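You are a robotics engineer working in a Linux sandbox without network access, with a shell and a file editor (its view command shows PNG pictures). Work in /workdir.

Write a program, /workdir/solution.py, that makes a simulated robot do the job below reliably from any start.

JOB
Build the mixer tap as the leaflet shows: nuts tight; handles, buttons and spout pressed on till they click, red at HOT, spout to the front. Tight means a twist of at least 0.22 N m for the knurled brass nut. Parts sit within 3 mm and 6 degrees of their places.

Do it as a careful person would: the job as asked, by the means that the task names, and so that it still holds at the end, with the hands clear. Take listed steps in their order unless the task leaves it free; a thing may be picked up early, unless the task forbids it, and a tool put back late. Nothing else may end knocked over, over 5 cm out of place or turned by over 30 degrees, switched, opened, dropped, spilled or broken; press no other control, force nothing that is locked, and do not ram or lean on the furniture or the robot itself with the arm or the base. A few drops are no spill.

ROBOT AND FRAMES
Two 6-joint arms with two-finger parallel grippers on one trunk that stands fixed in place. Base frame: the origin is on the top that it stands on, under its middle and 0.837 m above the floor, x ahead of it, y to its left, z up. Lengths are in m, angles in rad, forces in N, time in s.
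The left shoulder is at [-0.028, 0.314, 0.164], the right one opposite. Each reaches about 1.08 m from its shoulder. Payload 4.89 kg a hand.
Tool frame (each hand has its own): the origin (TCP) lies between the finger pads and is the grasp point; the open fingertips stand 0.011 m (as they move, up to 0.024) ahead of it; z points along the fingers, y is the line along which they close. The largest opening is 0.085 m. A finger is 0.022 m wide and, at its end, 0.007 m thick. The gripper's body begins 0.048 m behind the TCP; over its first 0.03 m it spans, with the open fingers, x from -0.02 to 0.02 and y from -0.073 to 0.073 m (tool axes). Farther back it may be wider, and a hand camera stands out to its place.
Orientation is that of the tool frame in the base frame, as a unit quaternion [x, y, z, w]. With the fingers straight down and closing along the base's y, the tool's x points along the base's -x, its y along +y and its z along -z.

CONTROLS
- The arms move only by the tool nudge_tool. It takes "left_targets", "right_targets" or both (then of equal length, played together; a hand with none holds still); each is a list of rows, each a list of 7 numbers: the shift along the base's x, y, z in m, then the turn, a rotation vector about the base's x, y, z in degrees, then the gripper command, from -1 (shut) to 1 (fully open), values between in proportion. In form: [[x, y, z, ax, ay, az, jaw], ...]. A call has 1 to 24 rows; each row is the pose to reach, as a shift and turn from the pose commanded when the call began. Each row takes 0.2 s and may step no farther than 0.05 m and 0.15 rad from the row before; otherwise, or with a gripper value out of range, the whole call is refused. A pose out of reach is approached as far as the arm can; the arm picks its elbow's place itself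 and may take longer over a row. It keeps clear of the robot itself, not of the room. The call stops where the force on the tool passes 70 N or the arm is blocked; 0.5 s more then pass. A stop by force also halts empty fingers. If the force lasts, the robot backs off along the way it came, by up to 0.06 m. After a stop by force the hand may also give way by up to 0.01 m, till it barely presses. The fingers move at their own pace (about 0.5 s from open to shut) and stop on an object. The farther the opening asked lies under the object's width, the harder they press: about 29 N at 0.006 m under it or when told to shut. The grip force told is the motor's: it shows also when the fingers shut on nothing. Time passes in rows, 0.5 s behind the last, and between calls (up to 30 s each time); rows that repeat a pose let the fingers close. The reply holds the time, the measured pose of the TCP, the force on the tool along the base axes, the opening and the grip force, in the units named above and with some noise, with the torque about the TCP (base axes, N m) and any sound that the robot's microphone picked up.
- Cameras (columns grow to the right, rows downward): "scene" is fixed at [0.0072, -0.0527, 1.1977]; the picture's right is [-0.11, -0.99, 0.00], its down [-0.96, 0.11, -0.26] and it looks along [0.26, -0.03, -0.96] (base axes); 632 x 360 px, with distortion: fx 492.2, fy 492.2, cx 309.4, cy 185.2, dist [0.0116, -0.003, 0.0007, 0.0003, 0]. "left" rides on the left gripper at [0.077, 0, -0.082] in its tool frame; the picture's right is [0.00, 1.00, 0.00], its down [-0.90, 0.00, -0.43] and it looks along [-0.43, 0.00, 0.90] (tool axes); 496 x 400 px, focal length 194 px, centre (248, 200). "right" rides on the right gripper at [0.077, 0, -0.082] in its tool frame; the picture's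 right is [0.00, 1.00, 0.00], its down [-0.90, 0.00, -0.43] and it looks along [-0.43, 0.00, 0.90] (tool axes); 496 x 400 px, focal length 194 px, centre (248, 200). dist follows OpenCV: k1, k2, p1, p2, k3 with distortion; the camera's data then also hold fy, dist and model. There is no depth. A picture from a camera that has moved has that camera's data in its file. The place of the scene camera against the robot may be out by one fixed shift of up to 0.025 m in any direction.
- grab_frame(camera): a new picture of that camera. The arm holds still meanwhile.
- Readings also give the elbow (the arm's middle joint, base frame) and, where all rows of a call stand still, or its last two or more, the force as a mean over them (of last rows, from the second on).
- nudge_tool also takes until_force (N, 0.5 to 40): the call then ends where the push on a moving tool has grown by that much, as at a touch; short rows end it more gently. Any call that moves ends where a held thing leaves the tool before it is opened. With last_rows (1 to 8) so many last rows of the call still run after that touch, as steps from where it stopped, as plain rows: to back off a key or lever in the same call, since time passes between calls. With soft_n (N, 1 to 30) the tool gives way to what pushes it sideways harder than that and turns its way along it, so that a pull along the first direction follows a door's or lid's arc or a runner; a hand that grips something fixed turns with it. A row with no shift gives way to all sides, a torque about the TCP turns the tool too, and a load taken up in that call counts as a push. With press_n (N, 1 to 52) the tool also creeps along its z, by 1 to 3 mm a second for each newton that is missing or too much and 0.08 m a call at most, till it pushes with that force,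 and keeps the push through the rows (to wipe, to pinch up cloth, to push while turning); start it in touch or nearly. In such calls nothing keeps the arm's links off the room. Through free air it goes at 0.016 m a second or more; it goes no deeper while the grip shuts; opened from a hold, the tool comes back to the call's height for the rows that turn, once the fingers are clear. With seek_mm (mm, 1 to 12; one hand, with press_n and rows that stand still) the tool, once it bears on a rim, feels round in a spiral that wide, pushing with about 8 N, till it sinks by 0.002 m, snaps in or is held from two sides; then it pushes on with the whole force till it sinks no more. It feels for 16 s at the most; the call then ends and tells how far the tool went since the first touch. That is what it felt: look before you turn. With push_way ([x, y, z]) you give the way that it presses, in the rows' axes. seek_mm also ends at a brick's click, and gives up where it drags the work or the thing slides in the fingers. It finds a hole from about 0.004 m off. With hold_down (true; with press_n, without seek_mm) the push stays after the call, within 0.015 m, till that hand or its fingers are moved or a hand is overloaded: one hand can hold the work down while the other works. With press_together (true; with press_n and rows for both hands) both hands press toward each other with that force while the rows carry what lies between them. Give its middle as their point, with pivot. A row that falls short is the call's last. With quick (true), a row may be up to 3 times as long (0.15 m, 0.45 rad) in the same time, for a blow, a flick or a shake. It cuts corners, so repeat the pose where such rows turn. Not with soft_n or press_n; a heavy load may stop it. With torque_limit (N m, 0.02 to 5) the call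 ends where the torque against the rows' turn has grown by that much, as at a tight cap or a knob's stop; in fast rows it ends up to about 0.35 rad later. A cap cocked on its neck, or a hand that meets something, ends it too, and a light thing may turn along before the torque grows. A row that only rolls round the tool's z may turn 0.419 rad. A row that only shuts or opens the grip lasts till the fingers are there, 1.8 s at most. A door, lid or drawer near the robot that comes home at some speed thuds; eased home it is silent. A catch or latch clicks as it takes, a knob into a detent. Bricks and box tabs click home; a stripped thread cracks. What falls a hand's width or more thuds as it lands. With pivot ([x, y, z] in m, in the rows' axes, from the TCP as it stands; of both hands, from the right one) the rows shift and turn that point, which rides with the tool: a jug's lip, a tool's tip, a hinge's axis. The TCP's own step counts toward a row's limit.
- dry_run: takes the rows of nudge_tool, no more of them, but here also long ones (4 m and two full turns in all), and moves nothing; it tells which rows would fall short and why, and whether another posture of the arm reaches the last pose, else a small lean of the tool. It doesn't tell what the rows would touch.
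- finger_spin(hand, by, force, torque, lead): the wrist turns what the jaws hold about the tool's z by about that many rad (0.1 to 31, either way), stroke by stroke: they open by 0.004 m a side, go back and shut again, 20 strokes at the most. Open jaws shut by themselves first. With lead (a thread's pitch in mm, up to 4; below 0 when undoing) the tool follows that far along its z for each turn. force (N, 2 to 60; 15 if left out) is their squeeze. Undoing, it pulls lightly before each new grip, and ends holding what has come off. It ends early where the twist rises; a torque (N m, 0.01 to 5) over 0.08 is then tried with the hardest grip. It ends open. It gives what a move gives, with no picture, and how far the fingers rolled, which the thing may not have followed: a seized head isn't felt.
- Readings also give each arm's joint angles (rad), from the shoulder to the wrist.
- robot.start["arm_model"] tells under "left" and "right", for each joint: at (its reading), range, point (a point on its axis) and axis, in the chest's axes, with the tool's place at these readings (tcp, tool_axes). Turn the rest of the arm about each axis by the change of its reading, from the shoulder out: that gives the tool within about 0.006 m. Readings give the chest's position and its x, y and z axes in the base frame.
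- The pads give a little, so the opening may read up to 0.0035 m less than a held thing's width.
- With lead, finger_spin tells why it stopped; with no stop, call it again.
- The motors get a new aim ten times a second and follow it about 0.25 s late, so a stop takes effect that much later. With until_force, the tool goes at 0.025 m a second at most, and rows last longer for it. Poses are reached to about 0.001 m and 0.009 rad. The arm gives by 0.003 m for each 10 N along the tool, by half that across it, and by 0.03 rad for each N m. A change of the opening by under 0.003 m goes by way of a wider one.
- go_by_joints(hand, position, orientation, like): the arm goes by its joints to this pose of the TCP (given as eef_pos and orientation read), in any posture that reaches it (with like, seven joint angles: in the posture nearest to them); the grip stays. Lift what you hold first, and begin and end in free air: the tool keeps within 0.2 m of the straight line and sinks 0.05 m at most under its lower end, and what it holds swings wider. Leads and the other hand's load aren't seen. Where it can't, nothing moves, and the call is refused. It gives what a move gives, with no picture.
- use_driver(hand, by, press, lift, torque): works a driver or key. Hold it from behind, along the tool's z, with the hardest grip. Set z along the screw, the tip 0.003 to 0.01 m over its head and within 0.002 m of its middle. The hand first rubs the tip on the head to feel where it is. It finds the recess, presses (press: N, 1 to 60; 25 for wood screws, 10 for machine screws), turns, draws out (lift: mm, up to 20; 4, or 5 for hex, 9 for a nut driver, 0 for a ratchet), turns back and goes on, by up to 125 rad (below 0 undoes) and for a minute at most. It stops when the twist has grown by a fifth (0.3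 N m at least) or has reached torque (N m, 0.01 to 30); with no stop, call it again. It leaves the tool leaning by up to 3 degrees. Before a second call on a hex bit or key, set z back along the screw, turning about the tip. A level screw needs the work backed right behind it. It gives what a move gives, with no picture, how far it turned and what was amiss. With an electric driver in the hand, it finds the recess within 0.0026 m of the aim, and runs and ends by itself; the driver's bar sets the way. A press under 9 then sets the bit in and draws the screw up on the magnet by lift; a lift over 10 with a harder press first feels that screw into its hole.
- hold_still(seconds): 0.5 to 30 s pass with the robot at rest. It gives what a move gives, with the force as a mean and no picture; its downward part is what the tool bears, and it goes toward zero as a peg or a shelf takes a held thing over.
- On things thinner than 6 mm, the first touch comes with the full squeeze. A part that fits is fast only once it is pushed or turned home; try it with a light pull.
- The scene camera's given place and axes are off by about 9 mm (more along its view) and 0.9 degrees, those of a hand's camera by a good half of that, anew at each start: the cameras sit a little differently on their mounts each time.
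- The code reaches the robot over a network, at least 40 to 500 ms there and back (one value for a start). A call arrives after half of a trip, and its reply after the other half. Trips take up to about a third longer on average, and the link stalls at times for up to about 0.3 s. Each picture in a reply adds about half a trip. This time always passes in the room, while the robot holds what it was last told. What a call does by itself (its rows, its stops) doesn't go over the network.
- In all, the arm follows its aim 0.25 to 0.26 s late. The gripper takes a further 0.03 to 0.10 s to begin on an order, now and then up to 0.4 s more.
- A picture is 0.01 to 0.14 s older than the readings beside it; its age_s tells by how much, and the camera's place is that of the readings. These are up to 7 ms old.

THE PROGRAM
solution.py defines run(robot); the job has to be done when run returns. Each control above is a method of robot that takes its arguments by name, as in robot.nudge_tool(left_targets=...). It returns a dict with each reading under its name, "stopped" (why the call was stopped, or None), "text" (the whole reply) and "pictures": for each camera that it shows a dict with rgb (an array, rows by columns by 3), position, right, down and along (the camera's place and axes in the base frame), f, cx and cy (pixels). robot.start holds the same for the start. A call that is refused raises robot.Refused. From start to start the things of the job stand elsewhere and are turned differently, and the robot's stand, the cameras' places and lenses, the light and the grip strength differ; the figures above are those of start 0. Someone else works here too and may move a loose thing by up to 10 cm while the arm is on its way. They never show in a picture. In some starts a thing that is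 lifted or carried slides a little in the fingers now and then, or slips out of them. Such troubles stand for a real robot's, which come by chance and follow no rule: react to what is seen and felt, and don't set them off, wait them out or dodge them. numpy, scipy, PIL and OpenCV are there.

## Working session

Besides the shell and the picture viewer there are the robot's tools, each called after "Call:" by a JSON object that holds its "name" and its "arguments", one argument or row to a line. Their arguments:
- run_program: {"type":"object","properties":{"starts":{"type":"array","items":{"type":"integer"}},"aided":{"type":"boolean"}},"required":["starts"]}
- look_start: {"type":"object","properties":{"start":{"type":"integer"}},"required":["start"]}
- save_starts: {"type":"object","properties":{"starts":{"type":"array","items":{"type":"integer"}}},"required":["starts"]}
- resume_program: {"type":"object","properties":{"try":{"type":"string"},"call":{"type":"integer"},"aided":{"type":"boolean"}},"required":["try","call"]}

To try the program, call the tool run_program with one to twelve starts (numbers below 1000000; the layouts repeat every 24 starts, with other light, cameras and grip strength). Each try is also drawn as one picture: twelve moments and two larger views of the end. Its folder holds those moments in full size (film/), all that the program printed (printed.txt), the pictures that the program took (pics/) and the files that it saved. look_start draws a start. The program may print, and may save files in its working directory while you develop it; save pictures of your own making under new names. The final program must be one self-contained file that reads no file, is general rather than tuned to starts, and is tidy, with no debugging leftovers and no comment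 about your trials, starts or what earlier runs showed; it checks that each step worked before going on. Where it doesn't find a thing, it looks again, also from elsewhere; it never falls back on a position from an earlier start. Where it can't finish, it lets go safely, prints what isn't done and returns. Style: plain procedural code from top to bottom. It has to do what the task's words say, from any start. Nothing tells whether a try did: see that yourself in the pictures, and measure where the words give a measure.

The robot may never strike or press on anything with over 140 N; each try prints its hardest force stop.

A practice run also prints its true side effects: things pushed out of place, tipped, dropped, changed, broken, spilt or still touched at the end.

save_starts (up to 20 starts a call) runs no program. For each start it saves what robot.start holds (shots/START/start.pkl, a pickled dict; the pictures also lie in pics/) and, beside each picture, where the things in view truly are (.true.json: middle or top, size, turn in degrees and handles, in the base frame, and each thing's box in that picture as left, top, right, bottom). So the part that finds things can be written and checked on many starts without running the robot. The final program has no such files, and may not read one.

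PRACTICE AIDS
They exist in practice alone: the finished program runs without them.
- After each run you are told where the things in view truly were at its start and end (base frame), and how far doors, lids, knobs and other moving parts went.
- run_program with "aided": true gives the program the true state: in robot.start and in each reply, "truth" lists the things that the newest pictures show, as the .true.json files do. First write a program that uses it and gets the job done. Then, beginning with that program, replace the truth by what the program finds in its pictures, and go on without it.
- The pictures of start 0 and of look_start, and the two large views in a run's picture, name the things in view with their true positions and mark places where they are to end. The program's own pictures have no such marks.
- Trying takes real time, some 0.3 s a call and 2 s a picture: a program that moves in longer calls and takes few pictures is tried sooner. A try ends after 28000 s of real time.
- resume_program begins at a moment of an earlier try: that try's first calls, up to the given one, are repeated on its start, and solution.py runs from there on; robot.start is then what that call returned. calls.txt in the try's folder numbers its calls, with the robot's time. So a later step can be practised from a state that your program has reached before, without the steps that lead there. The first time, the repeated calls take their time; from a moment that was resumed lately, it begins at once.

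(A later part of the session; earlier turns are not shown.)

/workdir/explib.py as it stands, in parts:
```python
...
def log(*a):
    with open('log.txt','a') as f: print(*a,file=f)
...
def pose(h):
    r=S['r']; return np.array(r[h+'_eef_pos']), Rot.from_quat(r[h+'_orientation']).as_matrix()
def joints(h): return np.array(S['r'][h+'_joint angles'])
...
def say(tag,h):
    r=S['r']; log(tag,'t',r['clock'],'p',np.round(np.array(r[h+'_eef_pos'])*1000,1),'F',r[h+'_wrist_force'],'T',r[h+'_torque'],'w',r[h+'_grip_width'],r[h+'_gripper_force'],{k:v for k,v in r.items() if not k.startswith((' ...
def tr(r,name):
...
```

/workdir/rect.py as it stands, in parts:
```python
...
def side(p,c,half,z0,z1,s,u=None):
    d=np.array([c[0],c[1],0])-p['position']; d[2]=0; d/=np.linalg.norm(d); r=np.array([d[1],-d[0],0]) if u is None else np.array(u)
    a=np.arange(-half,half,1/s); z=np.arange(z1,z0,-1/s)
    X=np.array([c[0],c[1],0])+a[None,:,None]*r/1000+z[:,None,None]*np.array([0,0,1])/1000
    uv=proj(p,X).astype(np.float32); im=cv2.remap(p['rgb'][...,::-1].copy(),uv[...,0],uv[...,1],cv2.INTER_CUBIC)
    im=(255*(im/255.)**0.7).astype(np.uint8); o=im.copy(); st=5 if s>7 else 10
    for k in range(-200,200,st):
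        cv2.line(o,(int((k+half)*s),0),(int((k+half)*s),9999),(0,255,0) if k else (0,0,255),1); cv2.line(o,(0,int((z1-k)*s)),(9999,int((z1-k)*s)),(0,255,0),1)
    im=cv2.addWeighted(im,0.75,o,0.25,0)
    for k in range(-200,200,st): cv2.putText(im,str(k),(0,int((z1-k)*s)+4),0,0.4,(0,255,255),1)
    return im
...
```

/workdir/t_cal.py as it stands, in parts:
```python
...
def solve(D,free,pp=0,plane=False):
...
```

```bash
cd /workdir; mkdir -p src; cat > src/a_head.py <<'E'
"""Builds the two-handle mixer tap in the order of its leaflet."""
import itertools

import cv2
import numpy as np
from scipy.optimize import least_squares
from scipy.spatial.transform import Rotation

MM = 0.001
EX, EY, UP = np.eye(3)


def unit(v):
    return v / (np.linalg.norm(v, axis=-1, keepdims=True) + 1e-12)


def turn(vector):
    return Rotation.from_rotvec(vector).as_matrix()


def turn_between(start, end):
    return Rotation.from_matrix(end @ start.T).as_rotvec()


def heading(angle):
    return np.array([np.cos(angle), np.sin(angle), 0.0])


def frame_about(axis):
    """The axes that the shortest turn from upright to this axis gives."""
    hinge = np.cross(UP, axis)
    if np.linalg.norm(hinge) < 1e-6:
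        hinge = EX
    return turn(unit(hinge) * np.arccos(np.clip(axis[2], -1, 1)))


def tilt_of(axis):
    return np.degrees(np.arccos(np.clip(axis[2], -1, 1)))


def tip_reach(width):
    """How far the fingertips stand ahead of the TCP at this opening."""
    return 0.024 - 0.0565 + np.sqrt(0.0565 ** 2 - (width / 2 - 0.0065) ** 2)

E
cat > src/c_cam.py <<'E'

# ---------------------------------------------------------------- pictures

def make_view(picture, tcp, tool, width):
    """A hand camera's picture with its colour planes, their slopes and the hand's pose."""
    logs = cv2.GaussianBlur(np.log(picture["rgb"].astype(np.float32) + 10), (0, 0), 0.6)
    red, green, blue = cv2.split(logs)
    planes = cv2.merge([(red + green + blue) / 3, 1.5 * (red - green), 1.5 * (green - blue)])
    axes = Rotation.from_matrix(np.column_stack([picture[k] for k in ("right", "down", "along")])).as_matrix()
    place = np.array(picture["position"])
    return dict(rgb=picture["rgb"], planes=planes, f=picture["f"], centre=np.array([picture["cx"], picture["cy"]]) - 0.5,
                du=cv2.Sobel(planes, -1, 1, 0, scale=1 / 8), dv=cv2.Sobel(planes, -1, 0, 1, scale=1 / 8),
                given=(place, axes), place=place, axes=axes, tcp=tcp, tool=tool, width=width)


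def correct_view(view, mount):
    place, axes = view["given"]
    view["place"], view["axes"] = place + axes @ mount[:3] * MM, axes @ turn(np.radians(mount[3:]))
    return view


def project(view, points):
    local = (points - view["place"]) @ view["axes"]
    return view["centre"] + view["f"] * local[..., :2] / np.maximum(local[..., 2:], 0.01)


def rays(view, pixels):
    flat = (pixels - view["centre"]) / view["f"]
    return np.concatenate([flat, np.ones_like(flat[..., :1])], -1) @ view["axes"].T


def on_level(view, pixels, height):
    way = rays(view, pixels)
    return view["place"] + way * (height - view["place"][2]) / np.minimum(way[..., 2:], -1e-3)


def sample(image, pixels):
    grid = pixels.reshape(-1, pixels.shape[-2], 2).astype(np.float32)
    values = cv2.remap(image, grid, None, cv2.INTER_LINEAR, borderMode=cv2.BORDER_REPLICATE)
    return values.reshape(pixels.shape[:-1] + image.shape[2:])


def in_sight(view, points, margin=MM):
    """Which points lie in the picture and are not hidden by the camera's own gripper."""
    half, tip = view["width"] / 2, tip_reach(view["width"])
    boxes = [(0.011, half, half + 0.009, tip - 0.038, tip), (0.012, half + 0.002, half + 0.016, tip - 0.04, tip - 0.015),
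             (0.02, half - 0.002, half + 0.03, -0.07, tip - 0.036), (0.02, half - 0.016, 0.08, -0.08, tip - 0.05),
             (0.038, 0.0, 0.09, -0.12, -0.052)]
    eye = (view["place"] - view["tcp"]) @ view["tool"]
    way = (points - view["place"]) @ view["tool"] + 1e-9
    pixels = project(view, points)
    clear = ((pixels > 2) & (pixels < np.array(view["rgb"].shape[1::-1]) - 3)).all(-1)
    for (x, inner, outer, back, front), side in itertools.product(boxes, (1, -1)):
        a = (np.array([-x - margin, side * (inner - margin), back]) - eye) / way
        b = (np.array([x + margin, side * (outer + margin), front + margin]) - eye) / way
        enter, leave = np.minimum(a, b).max(-1), np.maximum(a, b).min(-1)
        clear &= ~((enter < leave) & (enter < 1) & (leave > 0))
    return clear


def keypoints(view):
    grey = view["planes"][..., 0]
    grey = np.clip(128 + 170 * (grey - cv2.GaussianBlur(grey, (0, 0), 12)), 0, 255).astype(np.uint8)
    points, marks = cv2.SIFT_create(2000, contrastThreshold=0.02, enable_precise_upscale=True).detectAndCompute(grey, None)
    pixels = np.array([p.pt for p in points])
    keep = in_sight(view, view["place"] + rays(view, pixels), 0.012)
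    flat = np.column_stack([(pixels - view["centre"]) / view["f"], np.ones(len(pixels))])
    return flat[keep], np.sqrt(marks / marks.sum(1, keepdims=True))[keep]


def calibrate(views):
    """How a hand camera really sits (mm, degrees), its uncertainty, and the points it matched in the room."""
    found = [keypoints(v) for v in views]
    pairs = [(i, j, found[i][0][a.queryIdx], found[j][0][a.trainIdx])
             for i, j in itertools.combinations(range(len(views)), 2)
             for a, b in cv2.BFMatcher().knnMatch(found[i][1], found[j][1], k=2) if a.distance < 0.8 * b.distance]
    first, second, flat_a, flat_b = (np.array(c) for c in zip(*pairs))
    places, axes = (np.array([v["given"][k] for v in views]) for k in (0, 1))

    def meet(mount):
        eyes, looks = places + axes @ mount[:3] * MM, axes @ turn(np.radians(mount[3:]))
        a, b = np.einsum("nij,nj->ni", looks[first], flat_a), np.einsum("nij,nj->ni", looks[second], flat_b)
        base, normal = eyes[second] - eyes[first], np.cross(a, b)
        size = np.linalg.norm(normal, axis=1)
        s, t = ((np.cross(base, w) * normal).sum(1) / size ** 2 for w in (b, a))
        points = (eyes[first] + a * s[:, None] + eyes[second] + b * t[:, None]) / 2
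        scale = views[0]["f"] / np.hypot(s, t)
        return (base * normal).sum(1) / size * scale, points, np.minimum(s, t), size * scale

    mount = np.zeros(6)
    for gate, soft in ((15, 4), (4, 1), (1.5, 0.3), (1, 0.2)):
        gaps, points, depth, spread = meet(mount)
        good = (abs(gaps) < gate) & (depth > 0.07) & (depth < 0.7) & (points[:, 2] > -0.03)
        on_top = good & (points[:, 0] < 0.13) & (abs(points[:, 2]) < 0.004) & (gate < 2)

        def misfit(guess):
            gaps, points, _, spread = meet(guess)
            return np.concatenate([gaps[good], 0.7 * (points[:, 2] * spread)[on_top], guess[:3] * 0.02, guess[3:] * 0.1])

        result = least_squares(misfit, mount, loss="cauchy", f_scale=soft)
        mount = result.x
    doubt = 0.2 * np.sqrt(np.diag(np.linalg.inv(result.jac.T @ result.jac)))[:3].max()
    gaps, points, depth, spread = meet(mount)
    return mount, doubt, points[good & (abs(gaps) < 0.5) & (spread > 120)]

E
cat > src/d_fit.py <<'E'

# ---------------------------------------------------------------- outlines of round parts

RING = np.column_stack([np.cos(np.arange(48) * np.pi / 24), np.sin(np.arange(48) * np.pi / 24), np.zeros(48)])


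def local_rings(rings):
    rings = np.array(rings, float) * MM
    return rings[:, None, :1] * RING + rings[:, None, 1:] * UP


def outline(view, kind, origin, axis):
    """Points on the edges that a round part shows in this view, with the edges' normals in the picture."""
    pieces, rims = SHAPES[kind]
    axes = frame_about(axis)
    eye = (view["place"] - origin) @ axes
    loops = []
    for piece in pieces:
        points = local_rings(piece).reshape(-1, 3)
        hull = cv2.convexHull(project(view, origin + points @ axes.T).astype(np.float32), returnPoints=False)
        loops.append(points[hull[:, 0]])
    loops += list(local_rings(rims)) if rims else []
    starts, steps = [], []
    for loop in loops:
        loop = np.vstack([loop, loop[:1]])
        way = np.concatenate([[0], np.cumsum(np.linalg.norm(np.diff(project(view, origin + loop @ axes.T), axis=0), axis=1))])
        at = np.linspace(0, way[-1], int(np.clip(way[-1] / 2.5, 8, 70)) + 1)
        even = np.column_stack([np.interp(at, way, loop[:, k]) for k in range(3)])
        starts.append((even[1:] + even[:-1]) / 2)
        steps.append(np.diff(even, axis=0))
    local, steps = np.vstack(starts), np.vstack(steps)
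    march = local[:, None] + unit(eye - local)[:, None] * np.arange(1.5, 45, 1.5)[:, None] * MM
    hidden = np.zeros(len(local), bool)
    for piece in pieces:
        radii, heights = np.array(piece).T * MM
        bound = np.interp(march[..., 2], heights, radii, left=0, right=0) - 0.6 * MM
        hidden |= (np.hypot(march[..., 0], march[..., 1]) < bound).any(1)
    points = origin + local @ axes.T
    along = unit(project(view, points + steps @ axes.T / 2) - project(view, points - steps @ axes.T / 2))
    keep = ~hidden & in_sight(view, points)
    return points[keep], along[keep, ::-1] * [1, -1]


def edge_profiles(view, points, normals, offsets):
    """How clearly an edge of the expected direction shows at each offset (px) from each point."""
    pixels = project(view, points)[:, None] + normals[:, None] * offsets[:, None]
    du, dv = sample(view["du"], pixels), sample(view["dv"], pixels)
    nu, nv = normals[:, :1, None], normals[:, 1:, None]
    across, along = np.linalg.norm(du * nu + dv * nv, axis=2), np.linalg.norm(dv * nu - du * nv, axis=2)
    return np.maximum(across - 1.5 * along, 0)


def edge_evidence(views, outlines, pivot, reach):
    """Edge profiles of all outline points, and how far (px) a shift or a turn about the pivot moves each."""
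    offsets = np.arange(-reach, reach + 0.1, 0.5)
    profiles, slopes = [np.zeros((0, len(offsets)))], [np.zeros((0, 6))]
    for view, (points, normals) in zip(views, outlines):
        if len(points):
            profiles.append(edge_profiles(view, points, normals, offsets))
            shift = np.column_stack([((project(view, points + e * 1e-4) - project(view, points)) * normals).sum(1) * 1e4
                                     for e in np.eye(3)])
            slopes.append(np.column_stack([shift, np.cross(points - pivot, shift)]))
    return offsets, np.vstack(profiles), np.vstack(slopes)


def best_shift(views, outlines, pivot, shifts):
    """Of the shifts given, the one that lays the outlines best on edges, with its score."""
    nearest = min(np.linalg.norm(v["place"] - pivot) for v in views)
    reach = np.ceil(1.3 * np.linalg.norm(shifts, axis=1).max() * views[0]["f"] / nearest) + 2
    offsets, profiles, slopes = edge_evidence(views, outlines, pivot, reach)
    if len(profiles) < 12:
        return shifts[0] * 0, 0.0
    profiles = profiles / (profiles + 0.05)
    index = np.clip(np.rint((shifts @ slopes[:, :3].T + reach) * 2).astype(int), 0, len(offsets) - 1)
    scores = profiles[np.arange(len(profiles)), index].mean(1)
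    return shifts[scores.argmax()], scores.max()


def best_twist(views, outlines, pivot, freedoms, blur):
    """The small motion, made of the given freedoms (rows: shift, turn), that draws the outlines onto edges."""
    offsets, profiles, slopes = edge_evidence(views, outlines, pivot, np.ceil(3 * blur) + 1)
    if len(profiles) < 12:
        return np.zeros(6), 0.0
    slopes = slopes @ freedoms.T
    weights = profiles ** 2 / (profiles.max(1, keepdims=True) + 0.03) ** 2
    amount = np.zeros(len(freedoms))
    for _ in range(12):
        pull = weights * np.exp(-0.5 * ((offsets - (slopes @ amount)[:, None]) / blur) ** 2)
        amount = np.linalg.solve(slopes.T @ (slopes * pull.sum(1)[:, None]) + 0.02 * np.eye(len(amount)),
                                 slopes.T @ (pull @ offsets))
    near = abs(offsets - (slopes @ amount)[:, None]) <= 0.75
    clarity = (profiles * near).max(1)
    return amount @ freedoms, (clarity / (clarity + 0.05)).mean()


def freedoms(shifts=(), hinges=()):
    return np.array([[*s * MM, 0, 0, 0] for s in shifts] + [[0, 0, 0, *h * 0.03] for h in hinges])


def refine(views, kind, origin, axis, shifts, hinges=(), blurs=(1.5, 1.0, 0.7)):
    """A round part's pose after its outline is drawn onto the edges, and how well it then fits."""
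    middle = SHAPES[kind][0][-1][-1][1] * MM / 2
    for blur in blurs:
        pivot = origin + axis * middle
        twist, score = best_twist(views, [outline(v, kind, origin, axis) for v in views], pivot, freedoms(shifts, hinges), blur)
        axis = turn(twist[3:]) @ axis
        origin = pivot + twist[:3] - axis * middle
    return origin, axis, score


def shift_grid(first, second, reach, step):
    steps = np.arange(-reach, reach + step / 2, step)
    return np.array([a * first + b * second for a in steps for b in steps if np.hypot(a, b) <= reach * 1.05])

E
cat > src/b_shapes.py <<'E'

# ---------------------------------------------------------------- the kit

# Round parts: convex pieces as (radius, height) in mm from the foot up, then further rims that show.
FOOT = [[(9, 0), (9, 8)], [(12.5, 8), (12.5, 10.5)]]
SHAPES = {
    "seal": ([[(8.6, 0), (9, 0.6), (9, 5.4), (8.6, 6)]], [(3.8, 6)]),
    "button": ([[(8.8, 0), (8.8, 8.5), (7.8, 10)]], []),
    "cartridge": (FOOT + [[(8.9, 10.5), (8.9, 26), (8.3, 26.6)], [(3.9, 26.6), (3.9, 52), (3.2, 52.6)]], []),
    "riser": (FOOT + [[(7.5, 10.5), (7.5, 102)]], [(7.5, 102)]),
    "nut": ([[(18, 0), (18, 14.3), (17.3, 15)]], [(17.7, 14.7), (10, 15)]),
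    "cover": ([[(22, 0), (22, 18), (21, 24), (18, 29), (13, 33), (8, 34)]], [(4.7, 34)]),
    "spring": ([[(12, 0), (12, 60)]], [(9, 60)]),
    "collar": ([[(14, 0), (14, 10)]], [(14, 10), (8.5, 10)]),
    "socket": ([[(22, 30), (22, 44)], [(13, 44), (13, 56)]], [(13, 56), (10.3, 56)]),
}

E
cat > dev.py <<'E'
import glob,pickle,sys
exec(''.join(open(f).read() for f in sorted(glob.glob('src/[a-z]_*.py'))))
np.set_printoptions(suppress=True,linewidth=200,precision=2)
def load(f): return pickle.load(open(f,'rb'))
def loadview(f,mount=None,h=None):
    p=load(f); r=p['read']
    if h is None: h=min(('left','right'),key=lambda h:np.linalg.norm(np.array(r[h+'_eef_pos'])-p['position']))
    v=make_view(p,np.array(r[h+'_eef_pos']),Rotation.from_quat(r[h+'_orientation']).as_matrix(),r[h+'_grip_width']); v['truth']=p.get('truth'); v['hand']=h
    if mount is not None: correct_view(v,np.array(mount[h] if isinstance(mount,dict) else mount))
    return v
M0={'left':[3.78,-1.43,-7.17,0.17,0.08,0.06],'right':[1.28,-6.94,6.25,0.14,-0.39,-0.24]}
M2={'left':[-3.91,-1.59,-14.57,-0.25,0.32,0.32],'right':[1.43,-5.34,14.43,-0.25,0.02,0.18]}
def V(run,n,m=M0): return loadview(glob.glob(f'runs/{run}*/s{n:03d}*')[0],m)
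def zoom(v,centre,pts,half=50,size=380,text='',gamma=0.7):
    c=project(v,np.array(centre)); s=size/(2*half)
    im=cv2.warpAffine(v['rgb'][...,::-1].copy(),np.array([[s,0,size/2-s*c[0]],[0,s,size/2-s*c[1]]]),(size,size),flags=cv2.INTER_CUBIC)
    im=(255*(im/255.)**gamma).astype(np.uint8)
    if len(pts):
      for u in (project(v,pts)-c)*s+size/2: cv2.circle(im,(int(u[0]*8),int(u[1]*8)),8,(0,255,0),-1,cv2.LINE_AA,3)
    cv2.putText(im,text,(3,13),0,0.42,(0,255,255),1); return im
def sheet(ims,nc,name='v/a.png'):
    ims=list(ims)
    while len(ims)%nc: ims.append(ims[0]*0)
    cv2.imwrite(name,np.vstack([np.hstack(ims[i:i+nc]) for i in range(0,len(ims),nc)]))
E
python3 - <<'E'
from dev import *
ims=[]
for run,n,kind,o,half in [('010',3,'cartridge',(.498,-.222,0),70),('010',4,'cover',(.216,-.222,0),70),('010',5,'nut',(.437,-.073,0),60),('010',6,'seal',(.247,-.285,.019),35),('010',7,'button',(.247,-.465,.019),30),('010',9,'riser',(.442,-.38,.01),80),('010',12,'spring',(.512,-.439,0),35),('010',9,'spring',(.512,-.439,0),35),('010',7,'collar',(.188,-.553,0),25),('010',1,'socket',(.263,-.043,0),50),('010',2,'socket',(.263,-.043,0),60),('010',1,'socket',(.3325,-.015,0),60)]:
    v=V(run,n); o,a,s=refine([v],kind,np.array(o),UP,[EX,EY]); print(kind,o*1000,s)
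    ims.append(zoom(v,o+UP*np.mean([SHAPES[kind][0][0][0][1],SHAPES[kind][0][-1][-1][1]])*MM,outline(v,kind,o,a)[0],half,text=kind))
for run,n in [('010',1),('011',2),('011',4)]:
    v=V(run,n); uv=np.stack(np.meshgrid(np.arange(496.),np.arange(400.)),-1); m=in_sight(v,v['place']+rays(v,uv),0)
    im=(255*(v['rgb'][...,::-1]/255.)**0.6).astype(np.uint8).copy(); cv2.drawContours(im,cv2.findContours(m.astype(np.uint8),1,1)[0],-1,(0,255,0),1); ims.append(im[20:,58:438])
sheet(ims,5)
E
```

```text
cartridge [ 498.39 -222.39    0.  ] 0.7633654425631559
cover [ 214.61 -221.87    0.  ] 0.6519239497404316
nut [437.06 -72.94   0.  ] 0.8199430753788981
seal [ 246.67 -284.94   19.  ] 0.8611908873043566
button [ 246.64 -465.14   19.  ] 0.8905900118338801
riser [ 442.91 -380.35   10.  ] 0.6382587752134504
spring [ 511.55 -440.09    0.  ] 0.5607987104905049
spring [ 502.38 -433.75    0.  ] 0.7242917759918823
collar [ 186.48 -553.45    0.  ] 0.8428615333252093
socket [262.34 -42.64   0.  ] 0.7483278051010414
socket [263.14 -43.31   0.  ] 0.633480135495172
socket [333.25 -13.42   0.  ] 0.7329286112119029
```

View /workdir/v/a.png

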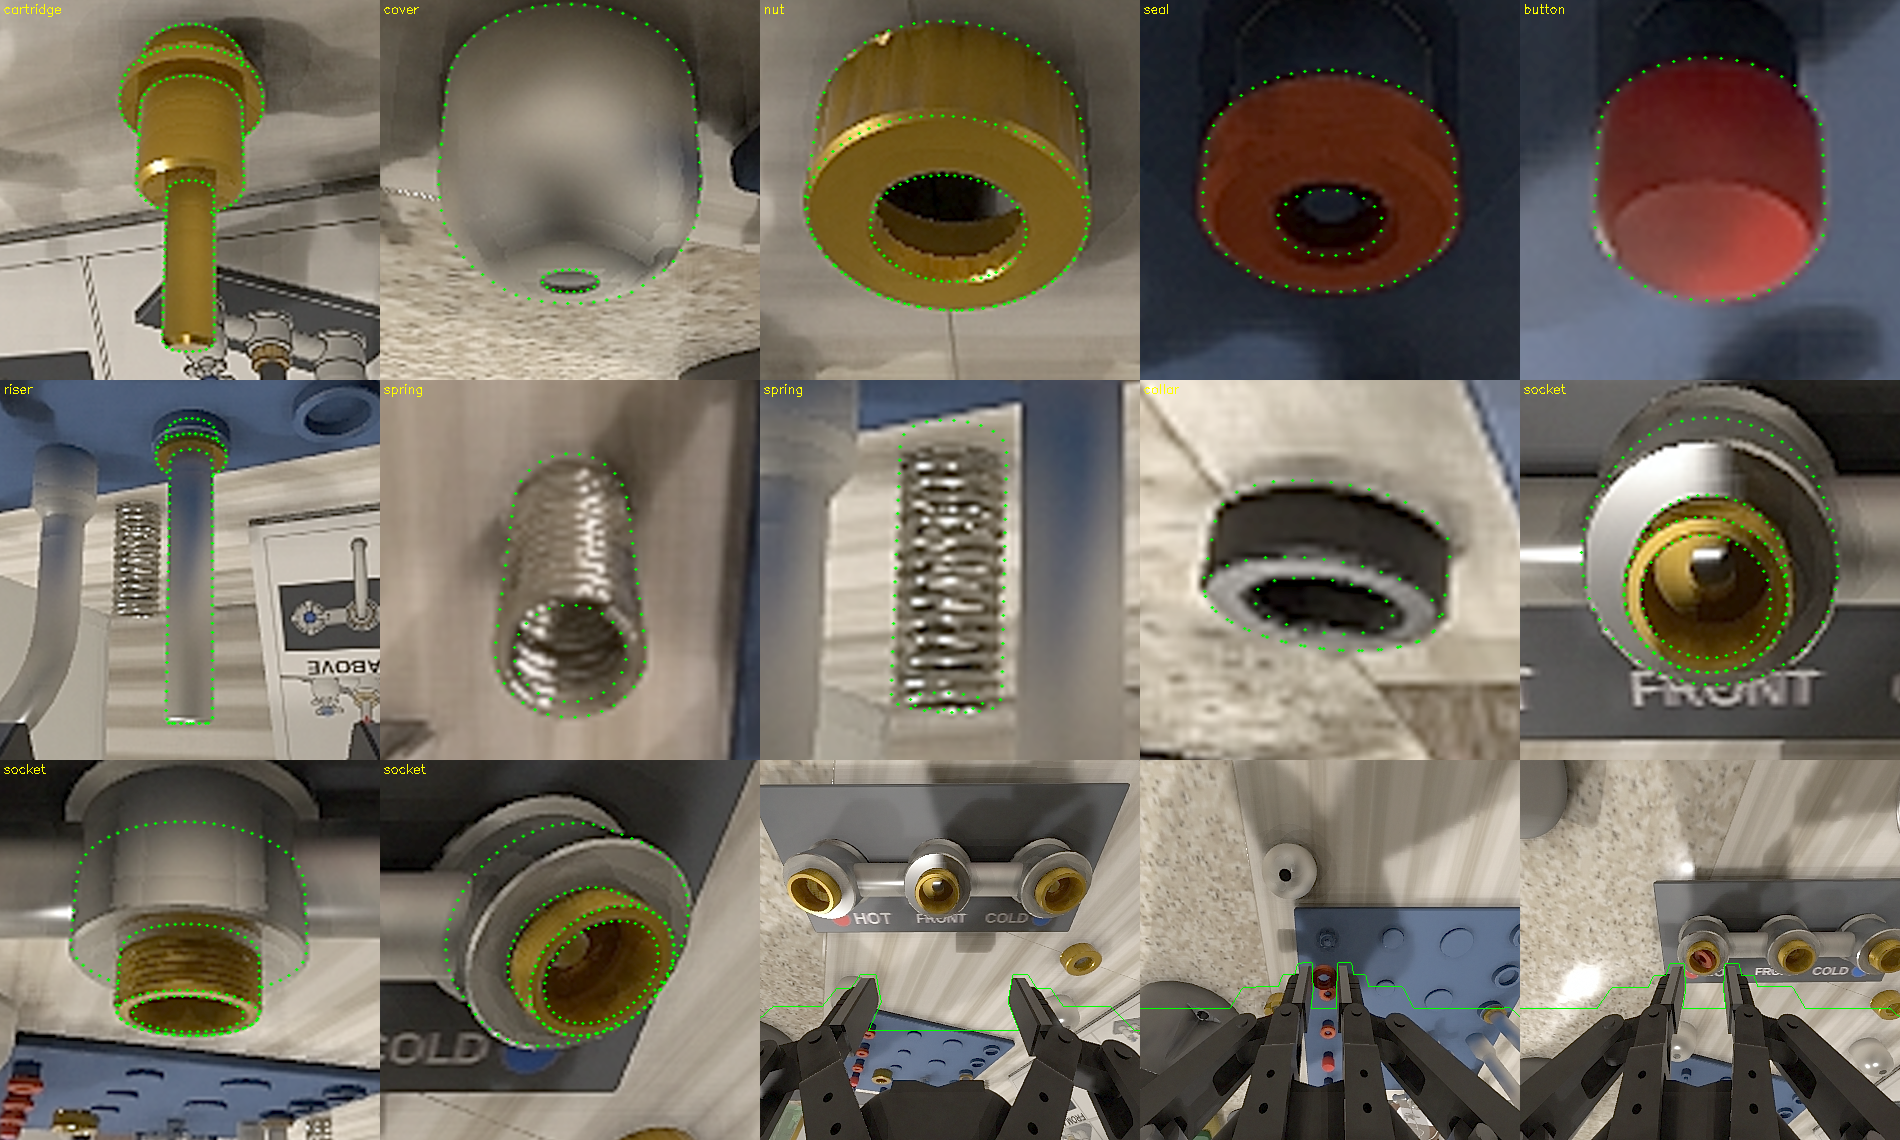

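```bash
cd /workdir && ls && cat explib.py
```

```text
calib.py
dev.py
e1.py
explib.py
geo.py
kin.py
layouts.pkl
layouts.py
mk.sh
pics
rect.py
runs
sheet.py
shots
solution.py
src
start0
t_cal.py
truthlist.py
v
import numpy as np
from scipy.spatial.transform import Rotation as Rot
UP=np.array([0,0,1.0])
def frames(h,q):
    s=1 if h=='right' else -1
    B=np.array([0.06,-0.42*s,0.164]); phi=s*q[0]
    u=np.array([np.cos(phi),np.sin(phi),0]); n=s*np.array([-np.sin(phi),np.cos(phi),0])
    sh=B+0.138*n; e1=sh+0.425*(np.sin(q[1])*u+np.cos(q[1])*UP); e2=e1-0.131*n
    w1=e2+0.392*(np.sin(q[1]+q[3])*u+np.cos(q[1]+q[3])*UP); w2=w1+0.127*n
    a=q[1]+q[3]-q[4]; e=np.cos(a)*u-np.sin(a)*UP; dn=-np.sin(a)*u-np.cos(a)*UP
    w3=w2+0.1*e
    tz=np.sin(q[5])*dn+np.cos(q[5])*n
    tx=-np.cos(q[6])*e+s*np.sin(q[6])*np.cross(tz,-e)
    R=np.stack([tx,np.cross(tz,tx),tz],1)
    return dict(B=B,sh=sh,e1=e1,e2=e2,w1=w1,w2=w2,w3=w3,tcp=w3+0.242*tz,R=R)
def ik(h,p,R,flip=1):
    s=1 if h=='right' else -1
    B=np.array([0.06,-0.42*s,0.164]); tz=R[:,2]; w3=np.asarray(p)-0.242*tz-B
    r=np.hypot(*w3[:2])
    if r<0.135: return None
    phi=np.arctan2(w3[1],w3[0])-s*np.arcsin(0.134/r)
    u=np.array([np.cos(phi),np.sin(phi),0]); n=s*np.array([-np.sin(phi),np.cos(phi),0])
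    dn=tz-(tz@n)*n; dn=flip*dn/np.linalg.norm(dn)
    a=np.arctan2(-dn@u,-dn[2]); e=np.cos(a)*u-np.sin(a)*UP
    w1=w3-0.1*e; x,z=w1@u,w1[2]
    c=(x*x+z*z-0.425**2-0.392**2)/(2*0.425*0.392)
    if abs(c)>1: return None
    q4=np.arccos(c); q2=np.arctan2(x,z)-np.arctan2(0.392*np.sin(q4),0.425+0.392*c)
    q5=(q2+q4-a+1.3)%(2*np.pi)-1.3
    return np.array([s*((phi+np.pi)%(2*np.pi)-np.pi),q2,0,q4,q5,np.arctan2(tz@dn,tz@n),np.arctan2(s*R[:,0]@np.cross(tz,-e),-R[:,0]@e)])
import pickle, cv2, time
np.set_printoptions(precision=4,suppress=True,linewidth=200)
S = {}
def log(*a):
    with open('log.txt','a') as f: print(*a,file=f)
def begin(robot):
    S['robot']=robot; S['r']=robot.start
    S['jaw']={h:(1.0 if robot.start[h+'_gripper_force']<5 else -1.0) for h in('left','right')}
    S['n']=0; S['cmd']={h:pose(h) for h in('left','right')}
def pose(h):
    r=S['r']; return np.array(r[h+'_eef_pos']), Rot.from_quat(r[h+'_orientation']).as_matrix()
def joints(h): return np.array(S['r'][h+'_joint angles'])
def down(yaw=0, pitch=0):
    return (Rot.from_euler('z',yaw,degrees=True)*Rot.from_euler('y',-pitch,degrees=True)*Rot.from_quat([0,1,0,0])).as_matrix()
def call(name,**kw):
    r=getattr(S['robot'],name)(**kw)
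    if 'left_eef_pos' in r: S['r']=r
    return r
def brief(r,h):
    return ' | '.join(l for l in r['text'].split('\n') if not l.startswith(('chest','right' if h=='left' else 'left',h+'_joint',h+'_elbow',h+' joints')))
def play(h,path,hold=0,**kw):
    path=path+[path[-1]]*hold
    for i in range(0,len(path),24):
        p0,R0=S['cmd'][h]; part=path[i:i+24]
        rows=[[*map(float,p-p0),*map(float,np.degrees(Rot.from_matrix(R@R0.T).as_rotvec())),S['jaw'][h]] for p,R in part]
        r=call('nudge_tool',**{h+'_targets':rows},**kw)
        S['cmd'][h]=part[-1]
        if r['stopped'] or kw or np.linalg.norm(pose(h)[0]-part[-1][0])>0.006:
            S['cmd'][h]=pose(h)
            if r['stopped']: log('STOP',r['stopped']); return r
    return r
def move(h,p=None,R=None,jaw=None,step=0.04,rstep=0.13,hold=0,**kw):
    if jaw is not None: S['jaw'][h]=jaw
    p0,R0=S['cmd'][h]
    d=np.zeros(3) if p is None else np.array(p)-p0
    w=np.zeros(3) if R is None else Rot.from_matrix(R@R0.T).as_rotvec()
    n=max(1,int(np.ceil(max(np.linalg.norm(d)/step,np.linalg.norm(w)/rstep))))
    return play(h,[(p0+d*k/n,Rot.from_rotvec(w*k/n).as_matrix()@R0) for k in range(1,n+1)],hold,**kw)
def movej(h,q):
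    q0=joints(h)
    for n in range(1,200):
        F=[frames(h,q0+(q-q0)*k/n) for k in range(n+1)]
        if all(np.linalg.norm(a['tcp']-b['tcp'])<0.043 and Rot.from_matrix(a['R']@b['R'].T).magnitude()<0.135 for a,b in zip(F,F[1:])): break
    path=[(f['tcp'],f['R']) for f in F[1:]]
    for i in range(0,n,20): r=play(h,path[i:i+20])
    return r
def jawof(w): return float(np.clip(w/0.085*2-1,-1,1))
def snap(c,name=None):
    r=call('grab_frame',camera=c)
    S['n']+=1
    d=dict(r['pictures'][c]); d['truth']=r.get('truth'); d['read']={k:v for k,v in S['r'].items() if k not in('pictures','truth')}
    pickle.dump(d,open(f"s{S['n']:03d}_{name or c}.pkl",'wb'))
    return r
def setjaw(h,w,n=3):
    S['jaw'][h]=jawof(w); return play(h,[S['cmd'][h]]*n)
def settle(h,p,tol=0.0004,tries=5):
    for k in range(tries):
        e=np.array(p)-pose(h)[0]
        if np.linalg.norm(e[:2])<tol and abs(e[2])<2*tol: break
        move(h,S['cmd'][h][0]+e*0.8)
def travel(h,p,R,z=0.2):
    p0=S['cmd'][h][0]; move(h,[p0[0],p0[1],max(z,p0[2])]); move(h,[p[0],p[1],max(z,p[2])],R); return move(h,p,R,step=0.025)
def ext(w): return 0.024-0.0565*(1-np.sqrt(1-((w/2-0.0065)/0.0565)**2))
def park_right():
    p,R=pose('right'); move('right',[p[0],p[1],0.36])
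    q=joints('right'); q[0]=np.radians(-165); q[6]=0; movej('right',q)
def say(tag,h):
    r=S['r']; log(tag,'t',r['clock'],'p',np.round(np.array(r[h+'_eef_pos'])*1000,1),'F',r[h+'_wrist_force'],'T',r[h+'_torque'],'w',r[h+'_grip_width'],r[h+'_gripper_force'],{k:v for k,v in r.items() if not k.startswith(('left_','right_','chest','head','left joints','right joints')) and k not in('text','clock','truth','pictures') and v is not None})
def tr(r,name):
    log('   truth',[(t['centre'],t['tilt'],t['yaw']) for t in r['truth'] if name in t['name']])
```

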